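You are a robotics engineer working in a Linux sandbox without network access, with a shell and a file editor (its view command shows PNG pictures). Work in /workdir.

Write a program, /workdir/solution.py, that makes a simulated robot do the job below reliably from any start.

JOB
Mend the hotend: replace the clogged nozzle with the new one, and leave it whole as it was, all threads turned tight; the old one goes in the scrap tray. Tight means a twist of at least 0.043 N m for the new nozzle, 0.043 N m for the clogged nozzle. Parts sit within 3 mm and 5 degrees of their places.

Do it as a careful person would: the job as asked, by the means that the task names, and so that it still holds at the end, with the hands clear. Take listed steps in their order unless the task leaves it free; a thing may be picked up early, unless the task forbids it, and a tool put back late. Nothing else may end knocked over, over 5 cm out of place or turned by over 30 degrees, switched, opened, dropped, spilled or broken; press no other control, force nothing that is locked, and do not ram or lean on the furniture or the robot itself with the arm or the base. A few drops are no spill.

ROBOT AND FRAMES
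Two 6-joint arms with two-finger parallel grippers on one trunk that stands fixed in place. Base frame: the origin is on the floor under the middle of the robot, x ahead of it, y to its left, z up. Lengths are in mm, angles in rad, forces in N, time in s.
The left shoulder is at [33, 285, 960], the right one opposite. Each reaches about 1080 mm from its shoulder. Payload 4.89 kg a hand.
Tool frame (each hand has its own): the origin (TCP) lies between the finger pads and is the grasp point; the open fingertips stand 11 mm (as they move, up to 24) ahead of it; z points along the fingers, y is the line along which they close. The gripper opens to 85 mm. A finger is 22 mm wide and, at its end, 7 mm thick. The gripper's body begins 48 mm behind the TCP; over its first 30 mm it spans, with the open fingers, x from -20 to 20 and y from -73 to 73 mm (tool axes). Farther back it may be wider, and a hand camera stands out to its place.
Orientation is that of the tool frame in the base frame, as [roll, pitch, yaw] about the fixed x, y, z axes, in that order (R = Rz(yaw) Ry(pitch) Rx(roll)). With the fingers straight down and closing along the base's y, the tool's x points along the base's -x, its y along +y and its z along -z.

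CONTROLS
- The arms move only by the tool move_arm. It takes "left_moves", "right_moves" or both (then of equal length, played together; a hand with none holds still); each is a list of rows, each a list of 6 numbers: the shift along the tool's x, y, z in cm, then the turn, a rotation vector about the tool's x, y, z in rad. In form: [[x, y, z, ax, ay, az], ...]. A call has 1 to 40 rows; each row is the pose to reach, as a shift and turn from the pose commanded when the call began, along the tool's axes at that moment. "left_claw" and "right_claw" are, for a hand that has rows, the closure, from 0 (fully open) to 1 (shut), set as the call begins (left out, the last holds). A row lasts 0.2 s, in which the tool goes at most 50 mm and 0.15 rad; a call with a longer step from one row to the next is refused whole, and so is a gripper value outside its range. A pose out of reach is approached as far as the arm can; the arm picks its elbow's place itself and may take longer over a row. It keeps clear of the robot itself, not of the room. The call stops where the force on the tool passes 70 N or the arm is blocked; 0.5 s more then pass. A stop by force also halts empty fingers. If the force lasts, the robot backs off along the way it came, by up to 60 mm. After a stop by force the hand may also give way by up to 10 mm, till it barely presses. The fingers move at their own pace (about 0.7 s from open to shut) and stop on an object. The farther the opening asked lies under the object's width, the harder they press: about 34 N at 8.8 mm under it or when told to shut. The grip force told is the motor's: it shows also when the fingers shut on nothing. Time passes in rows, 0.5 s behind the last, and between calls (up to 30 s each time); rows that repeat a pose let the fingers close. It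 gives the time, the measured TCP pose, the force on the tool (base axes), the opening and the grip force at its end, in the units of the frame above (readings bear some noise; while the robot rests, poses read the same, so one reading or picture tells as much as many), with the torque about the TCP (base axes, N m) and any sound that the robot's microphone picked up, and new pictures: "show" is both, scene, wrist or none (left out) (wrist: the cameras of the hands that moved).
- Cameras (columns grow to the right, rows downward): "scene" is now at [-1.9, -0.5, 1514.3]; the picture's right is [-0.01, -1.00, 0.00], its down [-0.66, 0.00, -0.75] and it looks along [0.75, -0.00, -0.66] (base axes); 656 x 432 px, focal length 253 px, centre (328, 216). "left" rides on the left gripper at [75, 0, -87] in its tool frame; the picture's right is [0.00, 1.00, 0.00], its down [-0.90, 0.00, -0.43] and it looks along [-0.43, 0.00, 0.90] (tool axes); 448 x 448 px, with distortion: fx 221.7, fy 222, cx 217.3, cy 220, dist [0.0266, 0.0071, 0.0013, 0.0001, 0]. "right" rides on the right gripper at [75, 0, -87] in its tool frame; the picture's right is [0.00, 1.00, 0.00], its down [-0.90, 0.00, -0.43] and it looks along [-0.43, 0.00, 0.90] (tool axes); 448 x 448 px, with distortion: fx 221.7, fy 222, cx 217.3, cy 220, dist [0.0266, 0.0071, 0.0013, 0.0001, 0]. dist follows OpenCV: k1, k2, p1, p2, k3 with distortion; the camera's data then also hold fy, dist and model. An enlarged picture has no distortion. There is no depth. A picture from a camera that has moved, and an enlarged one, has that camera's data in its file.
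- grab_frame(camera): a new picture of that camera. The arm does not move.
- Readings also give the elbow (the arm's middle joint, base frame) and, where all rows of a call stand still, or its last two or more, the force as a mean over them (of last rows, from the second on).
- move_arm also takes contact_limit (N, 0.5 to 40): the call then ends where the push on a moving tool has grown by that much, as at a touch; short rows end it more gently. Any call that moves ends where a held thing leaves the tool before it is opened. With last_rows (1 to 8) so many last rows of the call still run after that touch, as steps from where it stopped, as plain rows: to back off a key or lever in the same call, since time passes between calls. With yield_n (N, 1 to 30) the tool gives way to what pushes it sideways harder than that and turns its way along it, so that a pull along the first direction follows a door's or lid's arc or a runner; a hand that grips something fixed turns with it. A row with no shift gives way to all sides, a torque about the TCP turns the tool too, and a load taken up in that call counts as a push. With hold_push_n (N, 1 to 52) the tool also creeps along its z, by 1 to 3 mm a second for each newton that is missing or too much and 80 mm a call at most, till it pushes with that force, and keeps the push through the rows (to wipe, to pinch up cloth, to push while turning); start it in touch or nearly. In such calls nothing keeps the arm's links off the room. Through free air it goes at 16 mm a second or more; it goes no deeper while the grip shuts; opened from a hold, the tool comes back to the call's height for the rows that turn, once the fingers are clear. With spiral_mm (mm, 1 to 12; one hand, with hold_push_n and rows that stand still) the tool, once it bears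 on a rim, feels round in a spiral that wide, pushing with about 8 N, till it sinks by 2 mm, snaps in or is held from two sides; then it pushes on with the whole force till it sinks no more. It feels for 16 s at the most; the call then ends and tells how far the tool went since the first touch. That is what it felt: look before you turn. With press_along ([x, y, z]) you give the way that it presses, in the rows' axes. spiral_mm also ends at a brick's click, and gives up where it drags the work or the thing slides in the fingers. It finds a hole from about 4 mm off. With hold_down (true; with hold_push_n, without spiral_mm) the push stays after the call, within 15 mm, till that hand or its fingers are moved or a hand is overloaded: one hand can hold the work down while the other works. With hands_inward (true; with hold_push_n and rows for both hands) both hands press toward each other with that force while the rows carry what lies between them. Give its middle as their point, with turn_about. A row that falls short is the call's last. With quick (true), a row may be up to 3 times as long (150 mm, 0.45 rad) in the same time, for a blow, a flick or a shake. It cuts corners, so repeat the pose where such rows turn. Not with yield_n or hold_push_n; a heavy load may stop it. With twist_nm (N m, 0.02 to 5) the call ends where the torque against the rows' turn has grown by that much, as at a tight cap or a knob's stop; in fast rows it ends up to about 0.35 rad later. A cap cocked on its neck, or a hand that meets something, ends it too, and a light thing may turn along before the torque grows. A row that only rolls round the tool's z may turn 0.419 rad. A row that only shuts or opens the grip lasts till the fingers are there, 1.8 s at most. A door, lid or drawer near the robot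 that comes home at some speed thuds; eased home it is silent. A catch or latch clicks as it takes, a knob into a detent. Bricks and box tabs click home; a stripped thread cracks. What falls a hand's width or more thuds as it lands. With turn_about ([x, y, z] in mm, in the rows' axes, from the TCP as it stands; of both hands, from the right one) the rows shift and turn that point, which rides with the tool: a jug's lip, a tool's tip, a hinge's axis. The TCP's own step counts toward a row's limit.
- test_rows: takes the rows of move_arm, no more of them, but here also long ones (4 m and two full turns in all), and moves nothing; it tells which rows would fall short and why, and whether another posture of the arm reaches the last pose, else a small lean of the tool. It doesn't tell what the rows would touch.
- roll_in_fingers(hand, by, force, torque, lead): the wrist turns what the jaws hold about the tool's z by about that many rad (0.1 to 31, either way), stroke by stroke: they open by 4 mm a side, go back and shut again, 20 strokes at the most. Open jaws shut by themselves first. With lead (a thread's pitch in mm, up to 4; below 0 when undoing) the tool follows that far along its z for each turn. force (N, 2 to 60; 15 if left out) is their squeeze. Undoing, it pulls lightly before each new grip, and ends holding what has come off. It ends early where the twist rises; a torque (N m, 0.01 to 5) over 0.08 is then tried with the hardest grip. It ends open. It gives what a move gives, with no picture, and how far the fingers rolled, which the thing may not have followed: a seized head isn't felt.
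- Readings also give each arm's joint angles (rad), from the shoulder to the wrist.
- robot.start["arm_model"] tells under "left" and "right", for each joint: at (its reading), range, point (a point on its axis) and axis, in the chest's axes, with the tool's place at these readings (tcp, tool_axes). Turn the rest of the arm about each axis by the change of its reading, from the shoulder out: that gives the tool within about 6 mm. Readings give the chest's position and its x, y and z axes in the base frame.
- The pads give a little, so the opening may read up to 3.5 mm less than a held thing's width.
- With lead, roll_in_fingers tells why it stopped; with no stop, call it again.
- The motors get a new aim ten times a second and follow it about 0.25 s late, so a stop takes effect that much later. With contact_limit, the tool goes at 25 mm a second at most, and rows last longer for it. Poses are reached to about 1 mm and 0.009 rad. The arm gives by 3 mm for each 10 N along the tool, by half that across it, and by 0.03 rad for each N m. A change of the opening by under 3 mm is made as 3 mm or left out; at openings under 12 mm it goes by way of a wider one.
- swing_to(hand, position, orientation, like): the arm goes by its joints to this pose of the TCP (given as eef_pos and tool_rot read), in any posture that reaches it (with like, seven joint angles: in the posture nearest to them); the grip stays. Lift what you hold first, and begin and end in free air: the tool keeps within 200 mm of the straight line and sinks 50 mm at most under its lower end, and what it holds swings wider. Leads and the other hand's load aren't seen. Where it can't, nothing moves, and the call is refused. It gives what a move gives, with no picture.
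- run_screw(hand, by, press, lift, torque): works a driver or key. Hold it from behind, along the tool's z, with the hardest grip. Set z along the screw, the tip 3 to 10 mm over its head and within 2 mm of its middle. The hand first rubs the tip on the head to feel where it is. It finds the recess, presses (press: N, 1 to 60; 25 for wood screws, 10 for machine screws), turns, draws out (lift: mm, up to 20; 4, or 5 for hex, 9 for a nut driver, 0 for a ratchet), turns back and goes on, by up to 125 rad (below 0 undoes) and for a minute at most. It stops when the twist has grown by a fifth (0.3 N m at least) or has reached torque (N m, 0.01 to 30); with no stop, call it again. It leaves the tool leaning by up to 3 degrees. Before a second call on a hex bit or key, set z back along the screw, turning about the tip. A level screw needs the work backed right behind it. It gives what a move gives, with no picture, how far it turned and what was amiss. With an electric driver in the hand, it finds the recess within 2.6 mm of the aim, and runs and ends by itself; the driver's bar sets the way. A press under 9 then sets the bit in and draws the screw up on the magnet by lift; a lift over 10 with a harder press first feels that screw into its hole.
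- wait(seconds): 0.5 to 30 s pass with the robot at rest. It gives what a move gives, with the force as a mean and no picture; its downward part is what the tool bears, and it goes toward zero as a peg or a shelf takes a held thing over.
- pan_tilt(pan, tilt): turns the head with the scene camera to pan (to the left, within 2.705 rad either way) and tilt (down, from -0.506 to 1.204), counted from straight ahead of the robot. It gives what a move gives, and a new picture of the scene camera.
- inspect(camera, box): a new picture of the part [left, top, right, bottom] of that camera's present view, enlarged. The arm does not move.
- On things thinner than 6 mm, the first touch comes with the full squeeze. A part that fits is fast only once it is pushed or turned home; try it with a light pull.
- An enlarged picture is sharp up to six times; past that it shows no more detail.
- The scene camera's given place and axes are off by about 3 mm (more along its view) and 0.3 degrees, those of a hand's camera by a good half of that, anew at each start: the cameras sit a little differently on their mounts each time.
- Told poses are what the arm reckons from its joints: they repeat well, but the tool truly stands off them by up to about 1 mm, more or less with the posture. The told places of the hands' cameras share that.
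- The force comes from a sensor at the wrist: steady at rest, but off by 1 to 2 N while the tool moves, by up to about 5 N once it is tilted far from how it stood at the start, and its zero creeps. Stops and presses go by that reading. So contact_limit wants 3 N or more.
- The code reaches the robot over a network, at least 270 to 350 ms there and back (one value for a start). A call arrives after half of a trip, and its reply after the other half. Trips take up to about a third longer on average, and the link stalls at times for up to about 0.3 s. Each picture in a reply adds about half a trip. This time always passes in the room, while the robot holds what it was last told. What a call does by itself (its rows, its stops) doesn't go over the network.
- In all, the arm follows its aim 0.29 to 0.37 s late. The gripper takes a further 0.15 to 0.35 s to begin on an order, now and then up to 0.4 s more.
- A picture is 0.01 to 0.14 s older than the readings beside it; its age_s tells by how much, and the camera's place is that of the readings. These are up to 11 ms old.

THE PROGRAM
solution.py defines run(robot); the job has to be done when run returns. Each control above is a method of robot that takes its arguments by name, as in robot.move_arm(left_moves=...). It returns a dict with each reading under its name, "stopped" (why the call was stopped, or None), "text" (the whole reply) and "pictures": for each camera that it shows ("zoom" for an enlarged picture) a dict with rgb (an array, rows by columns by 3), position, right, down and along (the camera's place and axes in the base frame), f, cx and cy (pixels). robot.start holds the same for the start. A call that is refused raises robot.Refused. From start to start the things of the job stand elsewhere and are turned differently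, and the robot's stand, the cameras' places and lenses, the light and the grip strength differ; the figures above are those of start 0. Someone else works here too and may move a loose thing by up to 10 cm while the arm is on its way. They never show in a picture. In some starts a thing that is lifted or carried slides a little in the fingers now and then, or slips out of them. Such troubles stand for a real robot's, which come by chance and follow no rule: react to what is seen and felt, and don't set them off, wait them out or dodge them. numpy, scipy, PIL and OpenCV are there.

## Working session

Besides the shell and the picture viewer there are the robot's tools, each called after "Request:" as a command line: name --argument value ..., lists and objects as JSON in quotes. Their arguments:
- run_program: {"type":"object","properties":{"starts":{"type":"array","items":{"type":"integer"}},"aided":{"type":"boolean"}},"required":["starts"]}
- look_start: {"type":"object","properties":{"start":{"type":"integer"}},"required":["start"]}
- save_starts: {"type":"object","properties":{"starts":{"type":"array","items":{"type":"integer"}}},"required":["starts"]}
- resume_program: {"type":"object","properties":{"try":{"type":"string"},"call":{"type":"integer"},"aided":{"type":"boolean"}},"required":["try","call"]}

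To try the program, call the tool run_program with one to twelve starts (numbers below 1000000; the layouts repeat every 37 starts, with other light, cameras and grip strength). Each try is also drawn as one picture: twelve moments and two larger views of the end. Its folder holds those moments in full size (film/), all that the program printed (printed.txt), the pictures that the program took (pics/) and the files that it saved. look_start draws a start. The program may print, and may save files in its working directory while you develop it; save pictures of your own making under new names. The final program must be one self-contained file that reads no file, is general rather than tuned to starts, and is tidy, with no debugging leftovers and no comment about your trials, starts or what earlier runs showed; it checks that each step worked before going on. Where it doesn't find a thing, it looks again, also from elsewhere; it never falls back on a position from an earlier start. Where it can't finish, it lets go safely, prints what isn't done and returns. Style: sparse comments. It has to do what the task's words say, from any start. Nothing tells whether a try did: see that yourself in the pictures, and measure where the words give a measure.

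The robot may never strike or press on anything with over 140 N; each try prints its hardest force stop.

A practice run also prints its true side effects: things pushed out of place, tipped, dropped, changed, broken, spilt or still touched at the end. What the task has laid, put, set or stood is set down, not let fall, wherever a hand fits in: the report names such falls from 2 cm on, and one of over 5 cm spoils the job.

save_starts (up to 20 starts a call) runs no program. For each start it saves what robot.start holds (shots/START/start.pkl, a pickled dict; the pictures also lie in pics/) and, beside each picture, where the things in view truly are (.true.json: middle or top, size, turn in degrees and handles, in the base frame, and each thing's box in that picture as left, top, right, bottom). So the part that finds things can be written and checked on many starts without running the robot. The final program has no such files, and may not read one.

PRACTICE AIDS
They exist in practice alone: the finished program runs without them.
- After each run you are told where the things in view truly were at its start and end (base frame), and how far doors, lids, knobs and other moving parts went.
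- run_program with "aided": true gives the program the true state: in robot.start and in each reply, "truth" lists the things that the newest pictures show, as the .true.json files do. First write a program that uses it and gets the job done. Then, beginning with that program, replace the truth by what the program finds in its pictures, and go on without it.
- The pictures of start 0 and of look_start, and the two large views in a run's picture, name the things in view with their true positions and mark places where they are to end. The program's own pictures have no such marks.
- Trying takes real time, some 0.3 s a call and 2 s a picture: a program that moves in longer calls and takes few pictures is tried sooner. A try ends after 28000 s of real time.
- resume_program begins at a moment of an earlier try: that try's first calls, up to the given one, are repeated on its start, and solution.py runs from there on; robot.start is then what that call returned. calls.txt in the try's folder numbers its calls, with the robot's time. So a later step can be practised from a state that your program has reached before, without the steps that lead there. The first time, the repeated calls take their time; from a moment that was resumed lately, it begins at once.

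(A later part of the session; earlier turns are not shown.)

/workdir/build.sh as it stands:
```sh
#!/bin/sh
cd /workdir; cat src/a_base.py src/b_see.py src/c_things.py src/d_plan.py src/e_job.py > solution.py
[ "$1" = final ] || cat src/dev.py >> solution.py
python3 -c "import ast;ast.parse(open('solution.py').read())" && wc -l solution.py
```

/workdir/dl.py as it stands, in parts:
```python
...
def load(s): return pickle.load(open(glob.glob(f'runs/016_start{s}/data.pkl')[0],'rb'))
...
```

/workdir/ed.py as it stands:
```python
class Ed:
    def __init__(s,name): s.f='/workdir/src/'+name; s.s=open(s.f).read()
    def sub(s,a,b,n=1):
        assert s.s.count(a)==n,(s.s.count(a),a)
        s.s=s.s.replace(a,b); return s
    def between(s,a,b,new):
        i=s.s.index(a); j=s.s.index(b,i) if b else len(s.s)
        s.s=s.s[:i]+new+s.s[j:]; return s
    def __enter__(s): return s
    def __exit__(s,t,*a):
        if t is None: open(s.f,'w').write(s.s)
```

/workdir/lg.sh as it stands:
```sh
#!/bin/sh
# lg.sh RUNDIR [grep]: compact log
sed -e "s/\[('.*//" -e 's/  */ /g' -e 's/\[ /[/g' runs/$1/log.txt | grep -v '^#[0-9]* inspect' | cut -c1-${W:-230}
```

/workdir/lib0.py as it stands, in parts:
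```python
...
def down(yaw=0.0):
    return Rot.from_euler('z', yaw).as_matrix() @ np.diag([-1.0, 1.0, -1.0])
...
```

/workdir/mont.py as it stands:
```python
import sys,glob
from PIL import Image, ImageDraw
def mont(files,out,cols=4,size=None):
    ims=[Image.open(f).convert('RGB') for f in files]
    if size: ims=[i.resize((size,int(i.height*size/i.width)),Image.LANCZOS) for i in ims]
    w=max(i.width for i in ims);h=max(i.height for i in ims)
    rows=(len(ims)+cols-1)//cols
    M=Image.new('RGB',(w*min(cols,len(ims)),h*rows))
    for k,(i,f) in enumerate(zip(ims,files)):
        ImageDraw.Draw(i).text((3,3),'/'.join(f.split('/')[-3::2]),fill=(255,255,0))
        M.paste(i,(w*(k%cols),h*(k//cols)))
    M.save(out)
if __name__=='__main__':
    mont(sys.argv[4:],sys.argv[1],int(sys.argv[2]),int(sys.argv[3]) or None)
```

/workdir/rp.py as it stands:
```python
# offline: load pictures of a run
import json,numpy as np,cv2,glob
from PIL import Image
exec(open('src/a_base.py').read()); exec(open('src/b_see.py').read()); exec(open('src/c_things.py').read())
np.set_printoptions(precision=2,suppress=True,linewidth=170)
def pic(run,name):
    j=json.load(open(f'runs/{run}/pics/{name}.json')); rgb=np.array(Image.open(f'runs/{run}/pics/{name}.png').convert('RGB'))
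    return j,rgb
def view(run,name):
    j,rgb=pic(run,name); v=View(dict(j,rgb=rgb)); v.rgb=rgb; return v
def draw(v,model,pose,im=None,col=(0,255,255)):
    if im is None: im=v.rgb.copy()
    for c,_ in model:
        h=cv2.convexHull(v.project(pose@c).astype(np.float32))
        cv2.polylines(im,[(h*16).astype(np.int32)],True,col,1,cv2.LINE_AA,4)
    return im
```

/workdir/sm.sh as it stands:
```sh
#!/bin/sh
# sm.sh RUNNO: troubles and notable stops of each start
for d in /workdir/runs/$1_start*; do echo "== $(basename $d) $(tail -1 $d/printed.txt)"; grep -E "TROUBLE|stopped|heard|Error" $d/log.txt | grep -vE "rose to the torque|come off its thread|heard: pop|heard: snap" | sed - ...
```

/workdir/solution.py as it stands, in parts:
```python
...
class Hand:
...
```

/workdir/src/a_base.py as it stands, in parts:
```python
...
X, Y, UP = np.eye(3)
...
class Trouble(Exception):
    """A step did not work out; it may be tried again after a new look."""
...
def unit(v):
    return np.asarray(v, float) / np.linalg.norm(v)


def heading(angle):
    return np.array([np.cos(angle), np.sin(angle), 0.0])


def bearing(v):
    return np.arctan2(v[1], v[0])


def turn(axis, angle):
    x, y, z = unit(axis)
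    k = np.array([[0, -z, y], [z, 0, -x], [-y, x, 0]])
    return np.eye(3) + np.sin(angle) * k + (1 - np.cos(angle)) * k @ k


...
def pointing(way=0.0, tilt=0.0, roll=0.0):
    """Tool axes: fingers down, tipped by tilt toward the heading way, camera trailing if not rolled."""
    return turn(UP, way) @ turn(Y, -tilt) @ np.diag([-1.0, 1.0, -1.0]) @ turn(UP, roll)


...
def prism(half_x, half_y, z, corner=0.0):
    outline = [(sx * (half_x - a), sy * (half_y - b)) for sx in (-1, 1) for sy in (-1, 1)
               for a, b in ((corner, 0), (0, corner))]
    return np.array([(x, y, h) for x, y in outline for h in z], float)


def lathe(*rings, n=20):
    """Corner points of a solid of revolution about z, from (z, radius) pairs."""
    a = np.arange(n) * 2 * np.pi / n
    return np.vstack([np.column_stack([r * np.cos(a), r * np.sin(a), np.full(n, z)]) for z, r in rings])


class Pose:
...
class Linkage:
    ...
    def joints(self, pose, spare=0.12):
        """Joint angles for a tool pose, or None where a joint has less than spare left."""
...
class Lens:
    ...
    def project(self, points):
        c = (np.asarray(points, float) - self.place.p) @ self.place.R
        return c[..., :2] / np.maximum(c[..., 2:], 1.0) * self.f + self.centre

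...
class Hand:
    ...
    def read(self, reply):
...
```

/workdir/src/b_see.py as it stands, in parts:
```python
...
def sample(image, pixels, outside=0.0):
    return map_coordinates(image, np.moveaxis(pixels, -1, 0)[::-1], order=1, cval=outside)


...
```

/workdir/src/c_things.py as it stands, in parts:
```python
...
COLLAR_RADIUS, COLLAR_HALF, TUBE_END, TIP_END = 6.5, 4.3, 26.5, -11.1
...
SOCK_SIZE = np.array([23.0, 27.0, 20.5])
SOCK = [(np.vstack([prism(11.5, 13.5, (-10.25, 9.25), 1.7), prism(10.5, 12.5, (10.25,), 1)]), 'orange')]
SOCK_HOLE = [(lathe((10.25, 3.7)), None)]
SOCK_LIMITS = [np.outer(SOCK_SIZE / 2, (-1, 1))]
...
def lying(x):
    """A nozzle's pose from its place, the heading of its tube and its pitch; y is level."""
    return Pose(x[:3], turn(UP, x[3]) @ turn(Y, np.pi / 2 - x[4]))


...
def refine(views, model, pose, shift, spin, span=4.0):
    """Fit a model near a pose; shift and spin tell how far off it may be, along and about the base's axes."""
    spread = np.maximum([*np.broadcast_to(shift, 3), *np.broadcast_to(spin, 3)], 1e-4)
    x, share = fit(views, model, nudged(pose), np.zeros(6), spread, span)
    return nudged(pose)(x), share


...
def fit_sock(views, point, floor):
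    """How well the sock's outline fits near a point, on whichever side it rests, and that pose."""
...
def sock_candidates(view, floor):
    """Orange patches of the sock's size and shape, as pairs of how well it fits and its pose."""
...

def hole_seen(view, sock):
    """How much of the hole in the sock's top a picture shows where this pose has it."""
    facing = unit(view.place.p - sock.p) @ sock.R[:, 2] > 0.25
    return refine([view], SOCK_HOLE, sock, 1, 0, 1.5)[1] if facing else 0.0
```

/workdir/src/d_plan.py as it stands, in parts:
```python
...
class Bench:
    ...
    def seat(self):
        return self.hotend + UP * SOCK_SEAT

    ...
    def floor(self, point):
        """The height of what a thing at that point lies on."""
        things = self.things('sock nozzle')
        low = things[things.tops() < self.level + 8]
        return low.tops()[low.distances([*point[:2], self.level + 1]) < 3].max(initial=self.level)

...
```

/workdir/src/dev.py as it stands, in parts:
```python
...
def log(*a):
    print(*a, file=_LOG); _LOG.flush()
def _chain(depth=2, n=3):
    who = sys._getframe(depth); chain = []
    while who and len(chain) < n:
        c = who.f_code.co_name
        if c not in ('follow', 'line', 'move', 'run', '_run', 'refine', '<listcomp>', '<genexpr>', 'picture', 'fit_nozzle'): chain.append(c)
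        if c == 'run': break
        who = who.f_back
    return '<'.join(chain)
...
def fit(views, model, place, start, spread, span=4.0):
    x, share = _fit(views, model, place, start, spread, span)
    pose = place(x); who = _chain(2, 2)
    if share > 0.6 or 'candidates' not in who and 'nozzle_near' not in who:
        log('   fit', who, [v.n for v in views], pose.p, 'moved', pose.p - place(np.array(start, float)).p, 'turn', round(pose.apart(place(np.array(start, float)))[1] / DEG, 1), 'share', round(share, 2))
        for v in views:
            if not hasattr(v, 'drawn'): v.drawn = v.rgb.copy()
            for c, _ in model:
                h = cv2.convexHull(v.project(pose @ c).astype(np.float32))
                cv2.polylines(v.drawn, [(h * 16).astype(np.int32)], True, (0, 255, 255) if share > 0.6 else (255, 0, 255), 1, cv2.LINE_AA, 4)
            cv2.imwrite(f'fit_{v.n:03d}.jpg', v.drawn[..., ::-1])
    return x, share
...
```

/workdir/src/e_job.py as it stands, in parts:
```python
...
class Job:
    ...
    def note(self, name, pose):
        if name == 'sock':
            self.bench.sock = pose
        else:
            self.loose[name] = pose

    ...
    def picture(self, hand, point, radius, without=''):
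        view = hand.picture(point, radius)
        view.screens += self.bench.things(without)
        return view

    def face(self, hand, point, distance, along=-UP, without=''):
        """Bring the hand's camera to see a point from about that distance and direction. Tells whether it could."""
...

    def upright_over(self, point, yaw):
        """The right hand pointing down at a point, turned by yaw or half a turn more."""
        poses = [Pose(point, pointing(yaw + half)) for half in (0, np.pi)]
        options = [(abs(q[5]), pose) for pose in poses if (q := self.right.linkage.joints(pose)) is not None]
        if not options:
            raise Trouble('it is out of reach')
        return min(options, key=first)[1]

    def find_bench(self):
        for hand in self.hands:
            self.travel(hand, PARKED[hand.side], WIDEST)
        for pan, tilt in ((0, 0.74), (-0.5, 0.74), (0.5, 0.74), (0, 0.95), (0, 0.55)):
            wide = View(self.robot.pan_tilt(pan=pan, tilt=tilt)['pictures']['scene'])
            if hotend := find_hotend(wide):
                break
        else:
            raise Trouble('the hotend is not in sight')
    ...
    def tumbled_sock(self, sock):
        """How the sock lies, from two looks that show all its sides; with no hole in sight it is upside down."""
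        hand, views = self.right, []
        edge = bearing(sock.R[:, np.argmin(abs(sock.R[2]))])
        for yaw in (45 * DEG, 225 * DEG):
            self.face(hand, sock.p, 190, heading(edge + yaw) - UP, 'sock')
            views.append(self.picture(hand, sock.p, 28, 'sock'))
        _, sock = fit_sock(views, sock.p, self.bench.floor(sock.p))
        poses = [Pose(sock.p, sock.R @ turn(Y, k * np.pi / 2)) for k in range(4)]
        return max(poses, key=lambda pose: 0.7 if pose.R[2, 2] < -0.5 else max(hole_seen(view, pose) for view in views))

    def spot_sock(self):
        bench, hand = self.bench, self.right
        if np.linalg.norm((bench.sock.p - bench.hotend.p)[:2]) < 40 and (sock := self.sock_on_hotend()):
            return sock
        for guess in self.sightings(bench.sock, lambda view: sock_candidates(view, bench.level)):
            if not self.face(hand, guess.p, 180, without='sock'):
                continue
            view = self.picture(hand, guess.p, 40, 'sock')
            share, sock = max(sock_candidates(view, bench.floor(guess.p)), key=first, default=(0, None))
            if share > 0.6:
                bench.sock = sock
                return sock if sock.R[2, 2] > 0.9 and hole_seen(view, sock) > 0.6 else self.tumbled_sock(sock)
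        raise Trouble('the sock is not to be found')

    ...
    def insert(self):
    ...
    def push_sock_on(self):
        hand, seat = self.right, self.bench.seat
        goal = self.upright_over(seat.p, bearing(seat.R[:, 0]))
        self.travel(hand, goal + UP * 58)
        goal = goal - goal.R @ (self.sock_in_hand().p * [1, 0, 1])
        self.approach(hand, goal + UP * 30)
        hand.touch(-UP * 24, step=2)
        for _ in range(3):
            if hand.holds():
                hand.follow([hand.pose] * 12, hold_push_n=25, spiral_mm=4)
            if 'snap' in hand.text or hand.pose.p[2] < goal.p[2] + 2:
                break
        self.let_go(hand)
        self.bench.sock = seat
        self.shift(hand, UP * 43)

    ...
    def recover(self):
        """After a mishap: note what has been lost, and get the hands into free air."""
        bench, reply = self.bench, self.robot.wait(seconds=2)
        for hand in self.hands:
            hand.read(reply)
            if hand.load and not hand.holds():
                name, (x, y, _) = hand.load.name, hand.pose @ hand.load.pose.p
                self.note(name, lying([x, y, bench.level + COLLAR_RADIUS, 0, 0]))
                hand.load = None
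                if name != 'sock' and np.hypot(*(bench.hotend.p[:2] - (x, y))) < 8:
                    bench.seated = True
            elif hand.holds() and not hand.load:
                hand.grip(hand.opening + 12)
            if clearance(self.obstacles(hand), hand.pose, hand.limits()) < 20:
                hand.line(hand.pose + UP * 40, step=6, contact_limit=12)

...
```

```bash
cd /workdir; ./sm.sh 024 | grep -v "^== .*mended" ; W=220 ./lg.sh 024_start32 | grep -B8 -A14 TROUBLE;  W=220 ./lg.sh 024_start35 | grep -B4 -A22 TROUBLE
```

```text
!! TROUBLE ('the sock was not taken',) lift_sock<put_sock_on<attempt
#28 67 R carry<put_sock_aside<take_sock_off [ 673.9 -266.4 800.9] F [-0.6 -0.1 0.2] tz -0.02 o 20.7 0.0 ['stopped in row 13 (right hand): the held thing left the tool; the commanded pose is now the measured one'] 
!! TROUBLE ('the right arm stopped: stopped in row 13 (right hand): the held thing left the tool; the commanded pose is now the measured one',) carry<put_sock_aside<take_sock_off<attempt
#99 490 R face<spot_sock<lift_sock [669.4 -244.6 819.4] F [-0.3 -0.3 -1. ] tz -0.04 o 59.8 0.0 
 fit fit_sock<sock_candidates [100] [675.8 -215.9 750.9] moved [-0.4 0.2 -0. ] turn 0.1 share 1.0
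 fit fit_sock<sock_candidates [100] [675.9 -215.8 752.2] moved [-0.4 0.3 0.1] turn 0.5 share 0.73
 fit fit_sock<sock_candidates [100] [675. -217.2 754.4] moved [-1.2 -1.1 0.2] turn 0.6 share 0.68
 fit hole_seen<spot_sock [100] [675.5 -215.8 751.1] moved [-0.3 0.1 0.2] turn 0.0 share 1.0
#101 494 R travel<lift_sock<put_sock_on [675.8 -216. 808.9] F [0.1 -0.5 0.1] tz -0.02 o 44.3 0.0 
#102 498 R approach<lift_sock<put_sock_on [676.5 -216. 767.1] F [-0.2 -0.4 -0.1] tz 0.01 o 44.3 0.0 
#103 500 R grip<lift_sock<put_sock_on [676.5 -216.2 767.1] F [-0.2 -0.7 -0.3] tz 0.0 o 20.5 0.0 
!! TROUBLE ('the sock was not taken',) lift_sock<put_sock_on<attempt
#104 wait recover<attempt 
#105 505 R recover<attempt [676. -215.7 806.8] F [-0.1 -0.8 -0.5] tz -0.03 o 20.5 0.1 
#106 509 R face<spot_sock<lift_sock [669.2 -242.4 820. ] F [-0.3 -0.4 -1.2] tz -0.07 o 59.8 0.1 
#108 513 R face<sightings<spot_sock [652. -239.5 938.6] F [-0.6 -0.4 -1.3] tz -0.07 o 59.8 0.0 
 fit fit_sock<sock_candidates [109] [628.1 -272.7 750.9] moved [0.2 0.4 -0. ] turn 2.3 share 0.98
 fit fit_sock<sock_candidates [109] [626.7 -273.8 750.9] moved [-1.3 -0.7 0. ] turn 3.1 share 0.61
 fit fit_sock<sock_candidates [109] [627.6 -273. 750.9] moved [-0.4 0.1 0. ] turn 35.4 share 0.74
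 fit fit_sock<sock_candidates [109] [627.4 -272.2 752.2] moved [-0.6 0.9 -0. ] turn 2.5 share 0.77
 fit fit_sock<sock_candidates [109] [627.4 -271.8 754.3] moved [-0.6 1.3 0.1] turn 2.9 share 0.75
 fit fit_sock<sock_candidates [109] [628.2 -273.1 754.2] moved [0.2 -0. 0. ] turn 1.9 share 0.79
#110 517 R face<spot_sock<lift_sock [620.1 -299.1 819.1] F [-0.3 -0.3 -0.7] tz -0.06 o 59.8 0.0 
 fit fit_sock<sock_candidates [111] [628.6 -272.5 750.9] moved [-0.4 0.3 0. ] turn 1.5 share 1.0
 fit fit_sock<sock_candidates [111] [628.5 -272.4 752.3] moved [-0.5 0.4 0.1] turn 2.0 share 0.67
 fit fit_sock<sock_candidates [111] [627.7 -273.8 754.4] moved [-1.3 -0.9 0.2] turn 2.1 share 0.65
#25 58 R approach<lift_sock<take_sock_off [773.2 -150.9 827. ] F [-0.6 -0.1 -0.3] tz 0.01 o 45.1 0.0 
#26 61 R grip<lift_sock<take_sock_off [773.3 -151. 827. ] F [-0.5 -0.2 0.2] tz -0.01 o 26.6 19.1 
#27 64 R shift<lift_sock<take_sock_off [773. -150.9 863.1] F [0.2 -0.1 -0.5] tz -0.03 o 26.6 18.7 ['heard: pop'] 
#28 67 R carry<put_sock_aside<take_sock_off [673.9 -266.4 800.9] F [-0.6 -0.1 0.2] tz -0.02 o 20.7 0.0 ['stopped in row 13 (right hand): the held thing left the tool; the commanded pose is now the measured one'] 
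!! TROUBLE ('the right arm stopped: stopped in row 13 (right hand): the held thing left the tool; the commanded pose is now the measured one',) carry<put_sock_aside<take_sock_off<attempt
#29 wait recover<attempt 
#30 73 R recover<attempt [673.7 -266.4 840.5] F [0.3 0.4 -0.4] tz 0.0 o 20.7 0.0 
#31 77 R face<spot_sock<lift_sock [664.4 -293.3 814.9] F [0. -0.3 0.7] tz 0.0 o 59.9 0.0 
 fit fit_sock<sock_candidates [32] [640.6 -268.2 750. ] moved [-2.7 0.2 0.1] turn 0.1 share 0.94
 fit fit_sock<sock_candidates [32] [638.7 -270.4 749.9] moved [-4.7 -1.9 0. ] turn 0.4 share 0.64
 fit fit_sock<sock_candidates [32] [641.8 -268.2 751.1] moved [-1.6 0.3 0. ] turn 0.2 share 1.0
 fit fit_sock<sock_candidates [32] [638.6 -265. 751.1] moved [-4.8 3.5 0. ] turn 0.1 share 0.71
 fit fit_sock<sock_candidates [32] [641.6 -269.7 753.1] moved [-1.7 -1.2 0. ] turn 0.4 share 0.69
 fit fit_sock<sock_candidates [32] [640.5 -270.8 753.1] moved [-2.9 -2.4 0. ] turn 0.4 share 0.69
#33 83 R face<tumbled_sock<spot_sock [635.5 -316.6 819.3] F [0.1 -1. 0.8] tz 0.02 o 59.9 0.1 
#35 90 R face<tumbled_sock<spot_sock [593. -256.6 817.8] F [-1.6 -0.8 -0.8] tz 0.05 o 59.9 0.1 
 fit fit_sock<tumbled_sock [34, 36] [642.6 -268.6 752. ] moved [0.9 -0.4 2.1] turn 0.3 share 0.76
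 fit fit_sock<tumbled_sock [34, 36] [640.5 -269.7 750. ] moved [-1.2 -1.6 0.1] turn 1.0 share 0.13
 fit fit_sock<tumbled_sock [34, 36] [643.1 -268.5 749.4] moved [1.4 -0.3 -0.5] turn 0.2 share 0.52
 fit fit_sock<tumbled_sock [34, 36] [639.9 -268.6 749.8] moved [-1.9 -0.4 -0. ] turn 7.9 share 0.23
 fit fit_sock<tumbled_sock [34, 36] [641.7 -268.5 752. ] moved [-0.1 -0.3 0.8] turn 0.7 share 0.91
 fit fit_sock<tumbled_sock [34, 36] [641. -267.6 751.2] moved [-0.8 0.6 0.1] turn 3.2 share 0.1
 fit fit_sock<tumbled_sock [34, 36] [642. -268.7 751.2] moved [0.2 -0.5 0.1] turn 18.9 share 0.34
 fit fit_sock<tumbled_sock [34, 36] [640. -268.6 751.2] moved [-1.8 -0.4 0.1] turn 8.9 share 0.21
 fit fit_sock<tumbled_sock [34, 36] [640.5 -268.7 751.7] moved [-1.2 -0.5 -1.5] turn 0.6 share 0.59
 fit fit_sock<tumbled_sock [34, 36] [640.9 -267.7 753.2] moved [-0.9 0.5 0.1] turn 0.3 share 0.15
 fit fit_sock<tumbled_sock [34, 36] [640.7 -269. 752. ] moved [-1.1 -0.8 -1.1] turn 0.1 share 0.4
```

```bash
cd /workdir; W=170 ./lg.sh 024_start35 | grep -v "fit fit_sock" | sed -n '/^#35 /,/^#47 /p'; W=170 ./lg.sh 024_start35 | grep -v "fit fit_sock" | tail -32
```

```text
#35 90 R face<tumbled_sock<spot_sock [593. -256.6 817.8] F [-1.6 -0.8 -0.8] tz 0.05 o 59.9 0.1 
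 fit hole_seen<<lambda> [36] [642.1 -268.2 752.1] moved [0.4 0.3 0.1] turn 0.0 share 1.0
 fit hole_seen<<lambda> [34] [641.7 -268.4 752.1] moved [0. 0.1 0.1] turn 0.0 share 0.03
 fit hole_seen<<lambda> [36] [641.8 -268.5 752.1] moved [0.1 -0.1 0.2] turn 0.0 share 0.12
 fit hole_seen<<lambda> [34] [642.8 -266.8 752.9] moved [1.1 1.7 0.9] turn 0.0 share 0.79
#37 94 R travel<lift_sock<take_sock_off [628.1 -268.9 814.1] F [-1.9 -0.5 -0.7] tz 0.0 o 44.8 0.2 
#38 98 R approach<lift_sock<take_sock_off [627.7 -268.9 772.1] F [-1.7 -0.5 -0.5] tz 0.01 o 44.8 0.0 
#39 100 R grip<lift_sock<take_sock_off [627.7 -268.8 772.5] F [-1.1 -0.4 0.8] tz 0.03 o 21.8 2.5 
#40 103 R shift<lift_sock<take_sock_off [627.4 -268.6 808. ] F [-1.4 -0.9 -1.1] tz 0.03 o 21.8 3.2 
#41 108 R carry<put_sock_aside<take_sock_off [693.5 -267.6 799.1] F [1.6 -1.6 1.4] tz -0.15 o 21.8 2.8 
#42 111 R approach<lower<set_down [693.8 -266.6 777.5] F [1.3 -1.5 1.9] tz -0.14 o 21.8 3.1 
#43 114 R touch<lower<set_down [693.9 -267.1 763.4] F [1.6 -1.6 2.1] tz -0.18 o 21.8 3.0 ['TOUCH'] 
#44 117 R let_go<set_down<put_sock_aside [693.9 -267.1 763.4] F [1.6 -1.5 1.9] tz -0.14 o 44.8 0.1 
#45 119 R shift<set_down<put_sock_aside [693.9 -267.2 808.7] F [0.7 -1.6 1.8] tz -0.17 o 44.8 0.0 
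#46 124 R travel<grip_collar<unscrew [772. -151.5 868.1] F [-0.8 -0.2 -0.2] tz -0.03 o 25.9 0.1 
#47 126 R approach<grip_collar<unscrew [773.1 -151.9 836.6] F [-0.7 0.2 0.1] tz 0.0 o 25.9 0.1 
#87 469 R roll<tighten<fit_new [772.9 -150.9 834.3] F [-0.6 -0.1 0.2] tz -0.02 o 19.6 0.1 ['fingers rolled: 7.138', 'strokes: 5', 'stopped: the twist at the wrist rose to
#88 471 R grip<tighten<fit_new [772.8 -150.9 834.3] F [-0.6 0. 0.1] tz -0.02 o 12.9 31.5 
#89 473 R tighten<fit_new<attempt [772.9 -151. 834.3] F [-0.4 -0.1 -0.4] tz 0.11 o 12.9 31.7 
#90 475 R tighten<fit_new<attempt [772.9 -151. 834.3] F [-0.4 0.2 -0.3] tz -0.01 o 25.5 0.0 
#91 477 R shift<tighten<fit_new [773. -151. 870.5] F [0. 0. -0.5] tz -0.04 o 25.5 0.1 
#92 481 R face<nozzle_height<tighten [736.9 -178.3 875. ] F [-0.9 -0.6 0.4] tz -0.04 o 59.6 0.0 
 fit nozzle_height<tighten [93] [772.7 -151. 739.7] moved [0. 0.1 0.1] turn 0.0 share 0.69
 fit nozzle_height<tighten [93] [772.7 -150.9 815. ] moved [-0. 0. -1.1] turn 0.0 share 0.8
#94 487 R face<spot_sock<lift_sock [665.3 -293.7 818.4] F [0.3 -0.1 0.7] tz 0.02 o 59.6 0.1 
 fit hole_seen<spot_sock [95] [672.6 -267.5 749.8] moved [-0.3 0.1 0.1] turn 0.0 share 1.0
#96 491 R travel<lift_sock<put_sock_on [672.9 -268.1 807.3] F [-1. 0.2 0. ] tz -0.02 o 44.4 0.0 
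#97 495 R approach<lift_sock<put_sock_on [672.6 -267.8 766.3] F [0.2 -0.2 0.1] tz 0.0 o 44.4 0.1 
#98 497 R grip<lift_sock<put_sock_on [672.7 -267.9 766.3] F [0.1 0.2 0.2] tz 0.0 o 21.5 3.4 
#99 500 R shift<lift_sock<put_sock_on [673.1 -268. 802.2] F [-0.1 0. -0.5] tz -0.02 o 21.5 2.9 
#100 505 R travel<push_sock_on<put_sock_on [771.4 -150.1 868.9] F [0.3 -0.1 -0.5] tz 0.0 o 21.5 3.4 
 fit sock_in_hand<push_sock_on [101] [772.3 -150.9 852.6] moved [0.6 -1.1 0.3] turn 1.3 share 1.0
#102 507 R approach<push_sock_on<put_sock_on [772.3 -151.4 857.4] F [-0.2 -0.4 0.4] tz 0.01 o 21.5 3.2 
#103 511 R touch<push_sock_on<put_sock_on [772.6 -151.4 835.2] F [-0.8 0.9 -0.1] tz 0.0 o 26.6 18.6 ['TOUCH'] 
#104 519 R push_sock_on<put_sock_on<attempt [772.1 -150.9 826.7] F [0.2 1.3 1.6] tz -0.03 o 26.6 18.7 ['the right tool went since the first touch: [-0.5, 0.2, -1.2]', 'he
#105 521 R let_go<push_sock_on<put_sock_on [772.1 -150.9 826.7] F [-0.4 0.6 -0.1] tz -0.02 o 45.1 0.1 
#106 524 R shift<push_sock_on<put_sock_on [771.9 -150.7 870. ] F [-0.2 -0.2 -0.8] tz -0.01 o 45.5 0.0 
#107 525 R travel<sock_on_hotend<put_sock_on [773. -150.9 877. ] F [-0.2 0. -0.7] tz -0.01 o 45.5 0.0 
 fit sock_on_hotend<put_sock_on [108] [772.9 -151. 810.9] moved [0.3 0.1 -0. ] turn 1.1 share 0.98
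 fit sock_on_hotend<put_sock_on [108] [772.8 -151. 811.1] moved [0.1 0.1 -4.7] turn 0.7 share 0.95
 fit sock_on_hotend<put_sock_on [108] [772.6 -151. 811.5] moved [-0. 0.1 -9.4] turn 0.3 share 0.95
#109 532 R travel<measure_sock<put_sock_on [772.3 -151.7 868.7] F [0.1 0.1 0. ] tz 0.01 o 85.1 0.2 
 fit measure_sock<put_sock_on [110] [772. -150.8 810.3] moved [-0.6 0.3 -0.5] turn 0.2 share 0.97
#111 541 R travel<measure_sock<put_sock_on [772.1 -150.8 868.5] F [-0.3 0.6 -0.6] tz -0.01 o 85.1 0.1 
 fit measure_sock<put_sock_on [112] [772.8 -151.4 811.2] moved [0.8 -0.6 0.8] turn 0.3 share 1.0
#113 546 R travel<measure_sock<put_sock_on [772.8 -151.4 869.4] F [0. 0.4 -0.3] tz -0.02 o 85.1 0.0 
 fit measure_sock<put_sock_on [114] [772.8 -151.3 811. ] moved [-0. 0.1 -0.2] turn 0.0 share 1.0
#115 552 R travel<park<free_hands [480.1 -570.2 1019.8] F [0.3 0.8 -0.4] tz -0.02 o 85.1 0.1 
```

View /workdir/runs/024_start35/film.png

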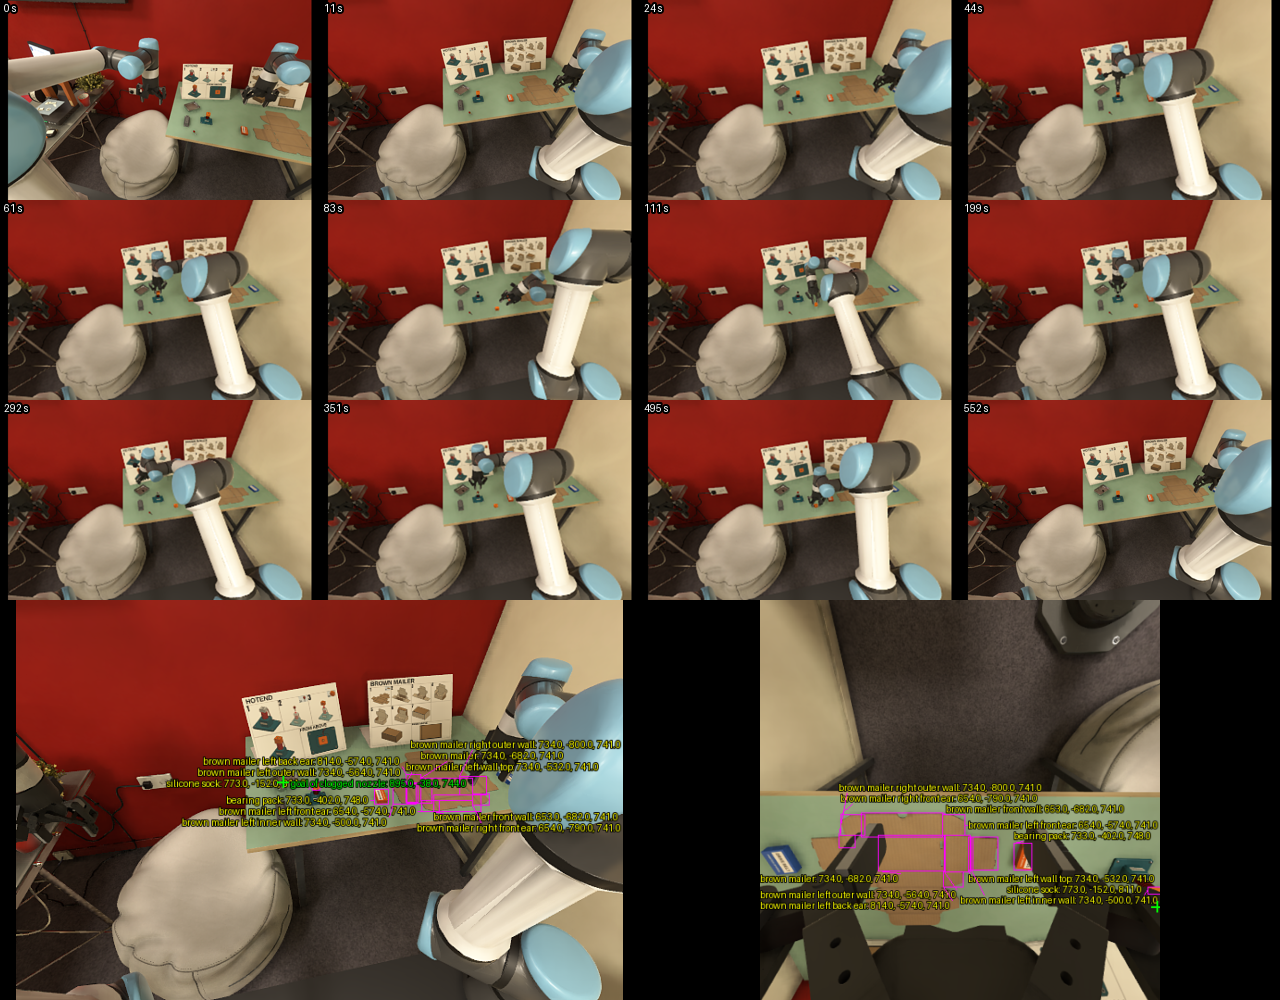

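```bash
cd /workdir; d=runs/024_start35; cat > zn.py <<'E'
# map my call numbers to zoom picture names
import re,glob,os
def names(run):
    L=open(f'/workdir/runs/{run}/log.txt').read().split('\n')
    zooms=sorted(os.path.basename(f)[:-4] for f in glob.glob(f'/workdir/runs/{run}/pics/*_zoom.png'))
    return {int(l.split()[0][1:]):z for l,z in zip([l for l in L if re.match(r'#\d+ inspect',l)],zooms)}
if __name__=='__main__':
    import sys; n=names(sys.argv[1]); print(*[f'runs/{sys.argv[1]}/pics/{n[int(a)]}.png' for a in sys.argv[2:]])
E
python3 mont.py /tmp/m.png 4 340 $(python3 zn.py 024_start35 32 34 36 95)
```

```text
(no output)
```

View /tmp/m.png

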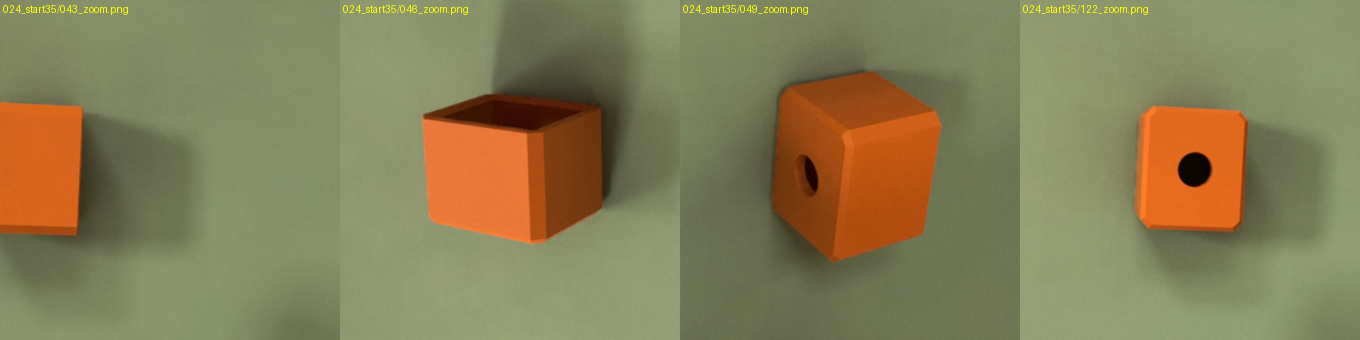

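```bash
cd /workdir; python3 - <<'E'
from ed import Ed
with Ed('c_things.py') as e:
    e.sub("SOCK_HOLE = [(lathe((10.25, 3.7)), None)]","SOCK_HOLE, SOCK_MOUTH = [(lathe((10.25, 3.7)), None)], [(prism(9, 11, (-10.25,)), None)]")
    e.between("def hole_seen",None,'''def opening_seen(view, sock):
    """How much a picture shows the hole in the sock's top, or its mouth, where this pose has them."""
    facing = unit(view.place.p - sock.p) @ sock.R[:, 2]
    return refine([view], SOCK_HOLE if facing > 0 else SOCK_MOUTH, sock, 0.7, 0, 1.2)[1] if abs(facing) > 0.2 else 0.0


''')
with Ed('e_job.py') as e:
    e.sub('from two looks that show all its sides; with no hole in sight it is upside down."""','from two looks that show all its sides."""')
    e.sub("key=lambda pose: 0.7 if pose.R[2, 2] < -0.5 else max(hole_seen(view, pose) for view in views))","key=lambda pose: sum(opening_seen(view, pose) for view in views))")
    e.between("            if not self.face(hand, guess.p, 180, without='sock')","        raise Trouble('the sock is not to be found')",
'''            if not self.face(hand, guess.p, 180, heading(bearing(guess.p - hand.linkage.base)) / 2 - UP, 'sock'):
                continue
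            view = self.picture(hand, guess.p, 45, 'sock')
            share, sock = max(sock_candidates(view, bench.floor(guess.p)), key=first, default=(0, None))
            if share > 0.6:
                if sock.R[:, 0] @ bench.sock.R[:, 0] < 0:
                    sock = Pose(sock.p, sock.R @ turn(UP, np.pi))
                bench.sock = sock
                return sock if sock.R[2, 2] > 0.9 and opening_seen(view, sock) > 0.7 else self.tumbled_sock(sock)
''')
    e.between("    def upright_over","    def find_bench",
'''    def upright_over(self, point, yaw):
        """The right hand pointing down at a point, turned by yaw or else by half a turn more."""
        for pose in (Pose(point, pointing(yaw)), Pose(point, pointing(yaw + np.pi))):
            if self.right.linkage.joints(pose) is not None:
                return pose
        raise Trouble('it is out of reach')

''')
    e.sub("        goal = self.upright_over(seat.p, bearing(seat.R[:, 0]))\n","        goal = self.upright_over(seat.p, bearing(seat.R[:, 0] * hand.load.pose.R[1, 1]))\n")
    e.sub('''                self.note(name, lying([x, y, bench.level + COLLAR_RADIUS, 0, 0]))
''','''                self.note(name, Pose((x, y, bench.level + COLLAR_RADIUS), hand.pose.R @ hand.load.pose.R))
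''')
E
cat > /tmp/t.py <<'E'
import os; os.chdir('/workdir'); import sys; sys.path.insert(0,'.')
exec(open('rp.py').read()); import zn,re
for run in ['024_start35']+[os.path.basename(d) for d in glob.glob('runs/023_*')]:
    N=zn.names(run); done=set()
    for l in open(f'runs/{run}/log.txt'):
        m=re.match(r'\s+fit fit_sock<tumbled_sock \[(\d+), (\d+)\] \[([^\]]*)\]',l)
        if m and m[1] not in done:
            done.add(m[1]); vs=[view(run,N[int(m[k])]) for k in (1,2)]
            s,sock=fit_sock(vs,np.array(m[3].split(),float),740)
            print(run,N[int(m[1])],round(s,2),[(round(p.R[2,2]),[round(opening_seen(v,p),2) for v in vs]) for p in [Pose(sock.p, sock.R @ turn(Y, k * np.pi / 2)) for k in range(4)]])
E
python3 /tmp/t.py; python3 -c "
import pickle;s=pickle.load(open(__import__('glob').glob('/workdir/shots/*/start.pkl')[0],'rb'));print(s['arm_model']['right']['range'])"
```

```text
024_start35 046_zoom 0.7 [(0, [0.66, 1.0]), (1, [0.03, 0.11]), (0, [0.83, 0.61]), (-1, [0.53, 0.6])]
023_start19 201_zoom 0.79 [(0, [0.15, 0.64]), (1, [0.65, 0.63]), (0, [1.0, 0.67]), (-1, [1.0, 0.85])]
023_start19 217_zoom 0.67 [(0, [0.45, 0.67]), (1, [0.07, 0.02]), (0, [1.0, 0.58]), (-1, [0.53, 0.51])]
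023_start18 065_zoom 0.68 [(0, [1.0, 0.97]), (1, [0.52, 0.42]), (0, [0.69, 0.87]), (-1, [0.66, 0.6])]
023_start23 051_zoom 0.97 [(1, [0.63, 0.61]), (0, [0.58, 0.58]), (-1, [1.0, 1.0]), (0, [0.13, 0.98])]
[[-2.96706, 2.96706], [-1.65806, 1.95477], [0.0, 0.0], [0.03491, 2.86234], [-1.15192, 4.76475], [-2.96706, 2.96706], [-3.05433, 3.05433]]
```

```bash
cd /workdir; F=""; for p in "023_start19 201" "023_start19 217" "023_start18 065" "023_start23 051"; do set -- $p; F="$F $(ls runs/$1/pics/*_zoom.png | grep -A1 $2_zoom)"; done; python3 mont.py /tmp/m.png 4 300 $F
```

```text
(no output)
```

View /tmp/m.png

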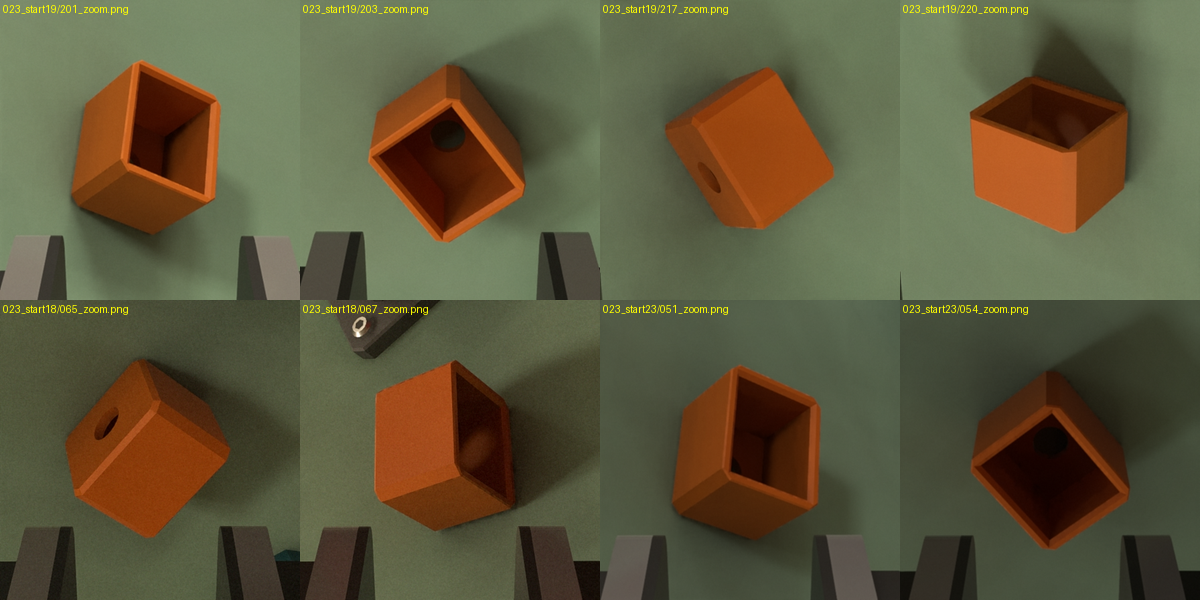

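```bash
cd /workdir; cat > /tmp/t.py <<'E'
import os; os.chdir('/workdir'); import sys; sys.path.insert(0,'.')
exec(open('rp.py').read()); import zn,re
def patchiness(view, sock, normal, radii):
    out=sock.R@normal
    if unit(view.place.p-sock.p)@out<0.2: return np.nan
    half=abs(normal)@SOCK_SIZE/2
    R=np.column_stack([np.cross(Y,normal),Y,normal])
    pts=sock@(lathe(*[(half,r) for r in radii])@R.T)
    b=np.log(sample(view.planes[0],view.project(pts),100))
    return np.subtract(*np.percentile(b,(90,10)))
for run in ['024_start35']+[os.path.basename(d) for d in glob.glob('runs/023_*')]:
    N=zn.names(run); done=set()
    for l in open(f'runs/{run}/log.txt'):
        m=re.match(r'\s+fit fit_sock<tumbled_sock \[(\d+), (\d+)\] \[([^\]]*)\]',l)
        if m and m[1] not in done:
            done.add(m[1]); vs=[view(run,N[int(m[k])]) for k in (1,2)]
            s,sock=fit_sock(vs,np.array(m[3].split(),float),740)
            print(run,N[int(m[1])],round(s,2))
            for n in (UP,X,-UP,-X):
                print('   ',(sock.R@n).round(1),'centre',np.array([patchiness(v,sock,n,(1,3,5,7)) for v in vs]),'ring',np.array([patchiness(v,sock,n,(6,7,8)) for v in vs]))
E
python3 /tmp/t.py
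```

```text
024_start35 046_zoom 0.7
    [-1. -0. -0.] centre [ nan 0.72] ring [ nan 0.24]
    [-0.   0.1  1. ] centre [0.01 0.08] ring [0.01 0.1 ]
    [1. 0. 0.] centre [0.11  nan] ring [0.33  nan]
    [ 0.  -0.1 -1. ] centre [nan nan] ring [nan nan]
023_start19 201_zoom 0.79
    [-1. -0.  0.] centre [0.06  nan] ring [0.1 nan]
    [0. 0. 1.] centre [1.01 0.3 ] ring [0.72 0.59]
    [ 1.  0. -0.] centre [ nan 0.73] ring [ nan 0.78]
    [-0. -0. -1.] centre [nan nan] ring [nan nan]
023_start19 217_zoom 0.67
    [ 0.5 -0.9  0. ] centre [nan 0.2] ring [ nan 0.31]
    [0.1 0.  1. ] centre [0.03 0.02] ring [0.05 0.02]
    [-0.5  0.9 -0. ] centre [0.31  nan] ring [0.11  nan]
    [-0.1 -0.  -1. ] centre [nan nan] ring [nan nan]
023_start18 065_zoom 0.68
    [-0.9  0.4 -0. ] centre [0.45  nan] ring [0.12  nan]
    [-0.  0.  1.] centre [0.02 0.02] ring [0.03 0.03]
    [ 0.9 -0.4  0. ] centre [ nan 0.63] ring [ nan 0.51]
    [ 0. -0. -1.] centre [nan nan] ring [nan nan]
023_start23 051_zoom 0.97
    [0. 0. 1.] centre [0.66 0.35] ring [0.65 0.48]
    [ 1.  -0.1  0. ] centre [ nan 0.07] ring [ nan 0.13]
    [ 0.  0. -1.] centre [nan nan] ring [nan nan]
    [-1.   0.1  0. ] centre [0.09  nan] ring [0.13  nan]
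```

```bash
cd /workdir; python3 - <<'E'
from ed import Ed
with Ed('c_things.py') as e:
    e.sub("SOCK_HOLE, SOCK_MOUTH = [(lathe((10.25, 3.7)), None)], [(prism(9, 11, (-10.25,)), None)]","SOCK_HOLE = [(lathe((10.25, 3.7)), None)]")
    e.between("def opening_seen",None,'''def hole_seen(view, sock):
    """How clearly a picture shows a hole in a plain face where this pose has the sock's top."""
    if unit(view.place.p - sock.p) @ sock.R[:, 2] < 0.2:
        return 0.0
    sock, share = refine([view], SOCK_HOLE, sock, 1, 0, 1.5)
    face = np.log(sample(view.planes[0], view.project(sock @ lathe((10.25, 5.5), (10.25, 7))), 1))
    return share - np.ptp(np.percentile(face, (10, 90)))


''')
with Ed('e_job.py') as e:
    e.sub('from two looks that show all its sides."""','from two looks that show all its sides; with no hole in sight it is upside down."""')
    e.sub("key=lambda pose: sum(opening_seen(view, pose) for view in views))","key=lambda pose: 0.65 if pose.R[2, 2] < -0.5 else max(hole_seen(view, pose) for view in views))")
    e.sub("opening_seen(view, sock) > 0.7","hole_seen(view, sock) > 0.8")
E
cat > /tmp/t.py <<'E'
import os; os.chdir('/workdir'); import sys; sys.path.insert(0,'.')
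exec(open('rp.py').read()); import zn,re
for run in ['024_start35']+[os.path.basename(d) for d in glob.glob('runs/02[356]_*')]:
    N=zn.names(run); done=set()
    for l in open(f'runs/{run}/log.txt'):
        m=re.match(r'\s+fit fit_sock<tumbled_sock \[(\d+), (\d+)\] \[([^\]]*)\]',l)
        if m and m[1] not in done:
            done.add(m[1]); vs=[view(run,N[int(m[k])]) for k in (1,2)]
            s,sock=fit_sock(vs,np.array(m[3].split(),float),740)
            print(run,N[int(m[1])],round(s,2),[(round(p.R[2,2]),[float(round(hole_seen(v,p),2)) for v in vs]) for p in [Pose(sock.p, sock.R @ turn(Y, k * np.pi / 2)) for k in range(4)]])
E
python3 /tmp/t.py
cat > src/faults.py <<'E'
# ---- fault injection (practice only)
_FAULTS = ['carry<put_sock_aside', 'carry<lay_in_tray', 'travel<insert', 'travel<push_sock_on']
_follow = Hand.follow
def _ff(self, poses, opening=None, **o):
    who = _chain(2, 6)
    for key in _FAULTS:
        if key in who and self.load and len(poses) > 4:
            _FAULTS.remove(key)
            rng = np.random.default_rng(int(abs(self.robot.start['right_eef_pos'][0] * 10)) + len(_FAULTS))
            k = int((len(poses) - 3) * rng.uniform(0.0, 1)) + 1
            _follow(self, poses[:k])
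            log('!! FAULT', key, self.pose.p)
            _follow(self, poses[k:k + 4], max(self.opening + 20, 45 if self.load.name == 'sock' else 0)); _follow(self, [self.pose] * 3, 21 if self.load.name == 'sock' else 0)
            self.stopped = 'INJECTED'
            return self.stopped
    return _follow(self, poses, opening, **o)
Hand.follow = _ff
E
sed -i "s/'picture', 'fit_nozzle')/'picture', 'fit_nozzle', '_ff')/; s/if share > 0.6 or 'candidates' not in who and 'nozzle_near' not in who:/if share > (0.85 if 'fit_sock' in who else 0.6) or 'candidates' not in who and 'nozzle_near' not in who and 'fit_sock' not in who:/" src/dev.py
./build.sh; cat src/faults.py >> solution.py
```

```text
024_start35 046_zoom 0.7 [(0, [0.0, 0.77]), (1, [0.02, 0.03]), (0, [0.44, 0.0]), (-1, [0.0, 0.0])]
023_start19 201_zoom 0.79 [(0, [0.07, 0.0]), (1, [0.07, -0.11]), (0, [0.0, -0.19]), (-1, [0.0, 0.0])]
023_start19 217_zoom 0.67 [(0, [0.0, 0.43]), (1, [0.03, 0.0]), (0, [0.9, 0.0]), (-1, [0.0, 0.0])]
023_start18 065_zoom 0.68 [(0, [0.88, 0.0]), (1, [0.48, 0.38]), (0, [0.0, 0.29]), (-1, [0.0, 0.0])]
023_start23 051_zoom 0.97 [(1, [0.01, 0.27]), (0, [0.0, -0.09]), (-1, [0.0, 0.0]), (0, [0.03, 0.0])]
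1515 solution.py
```

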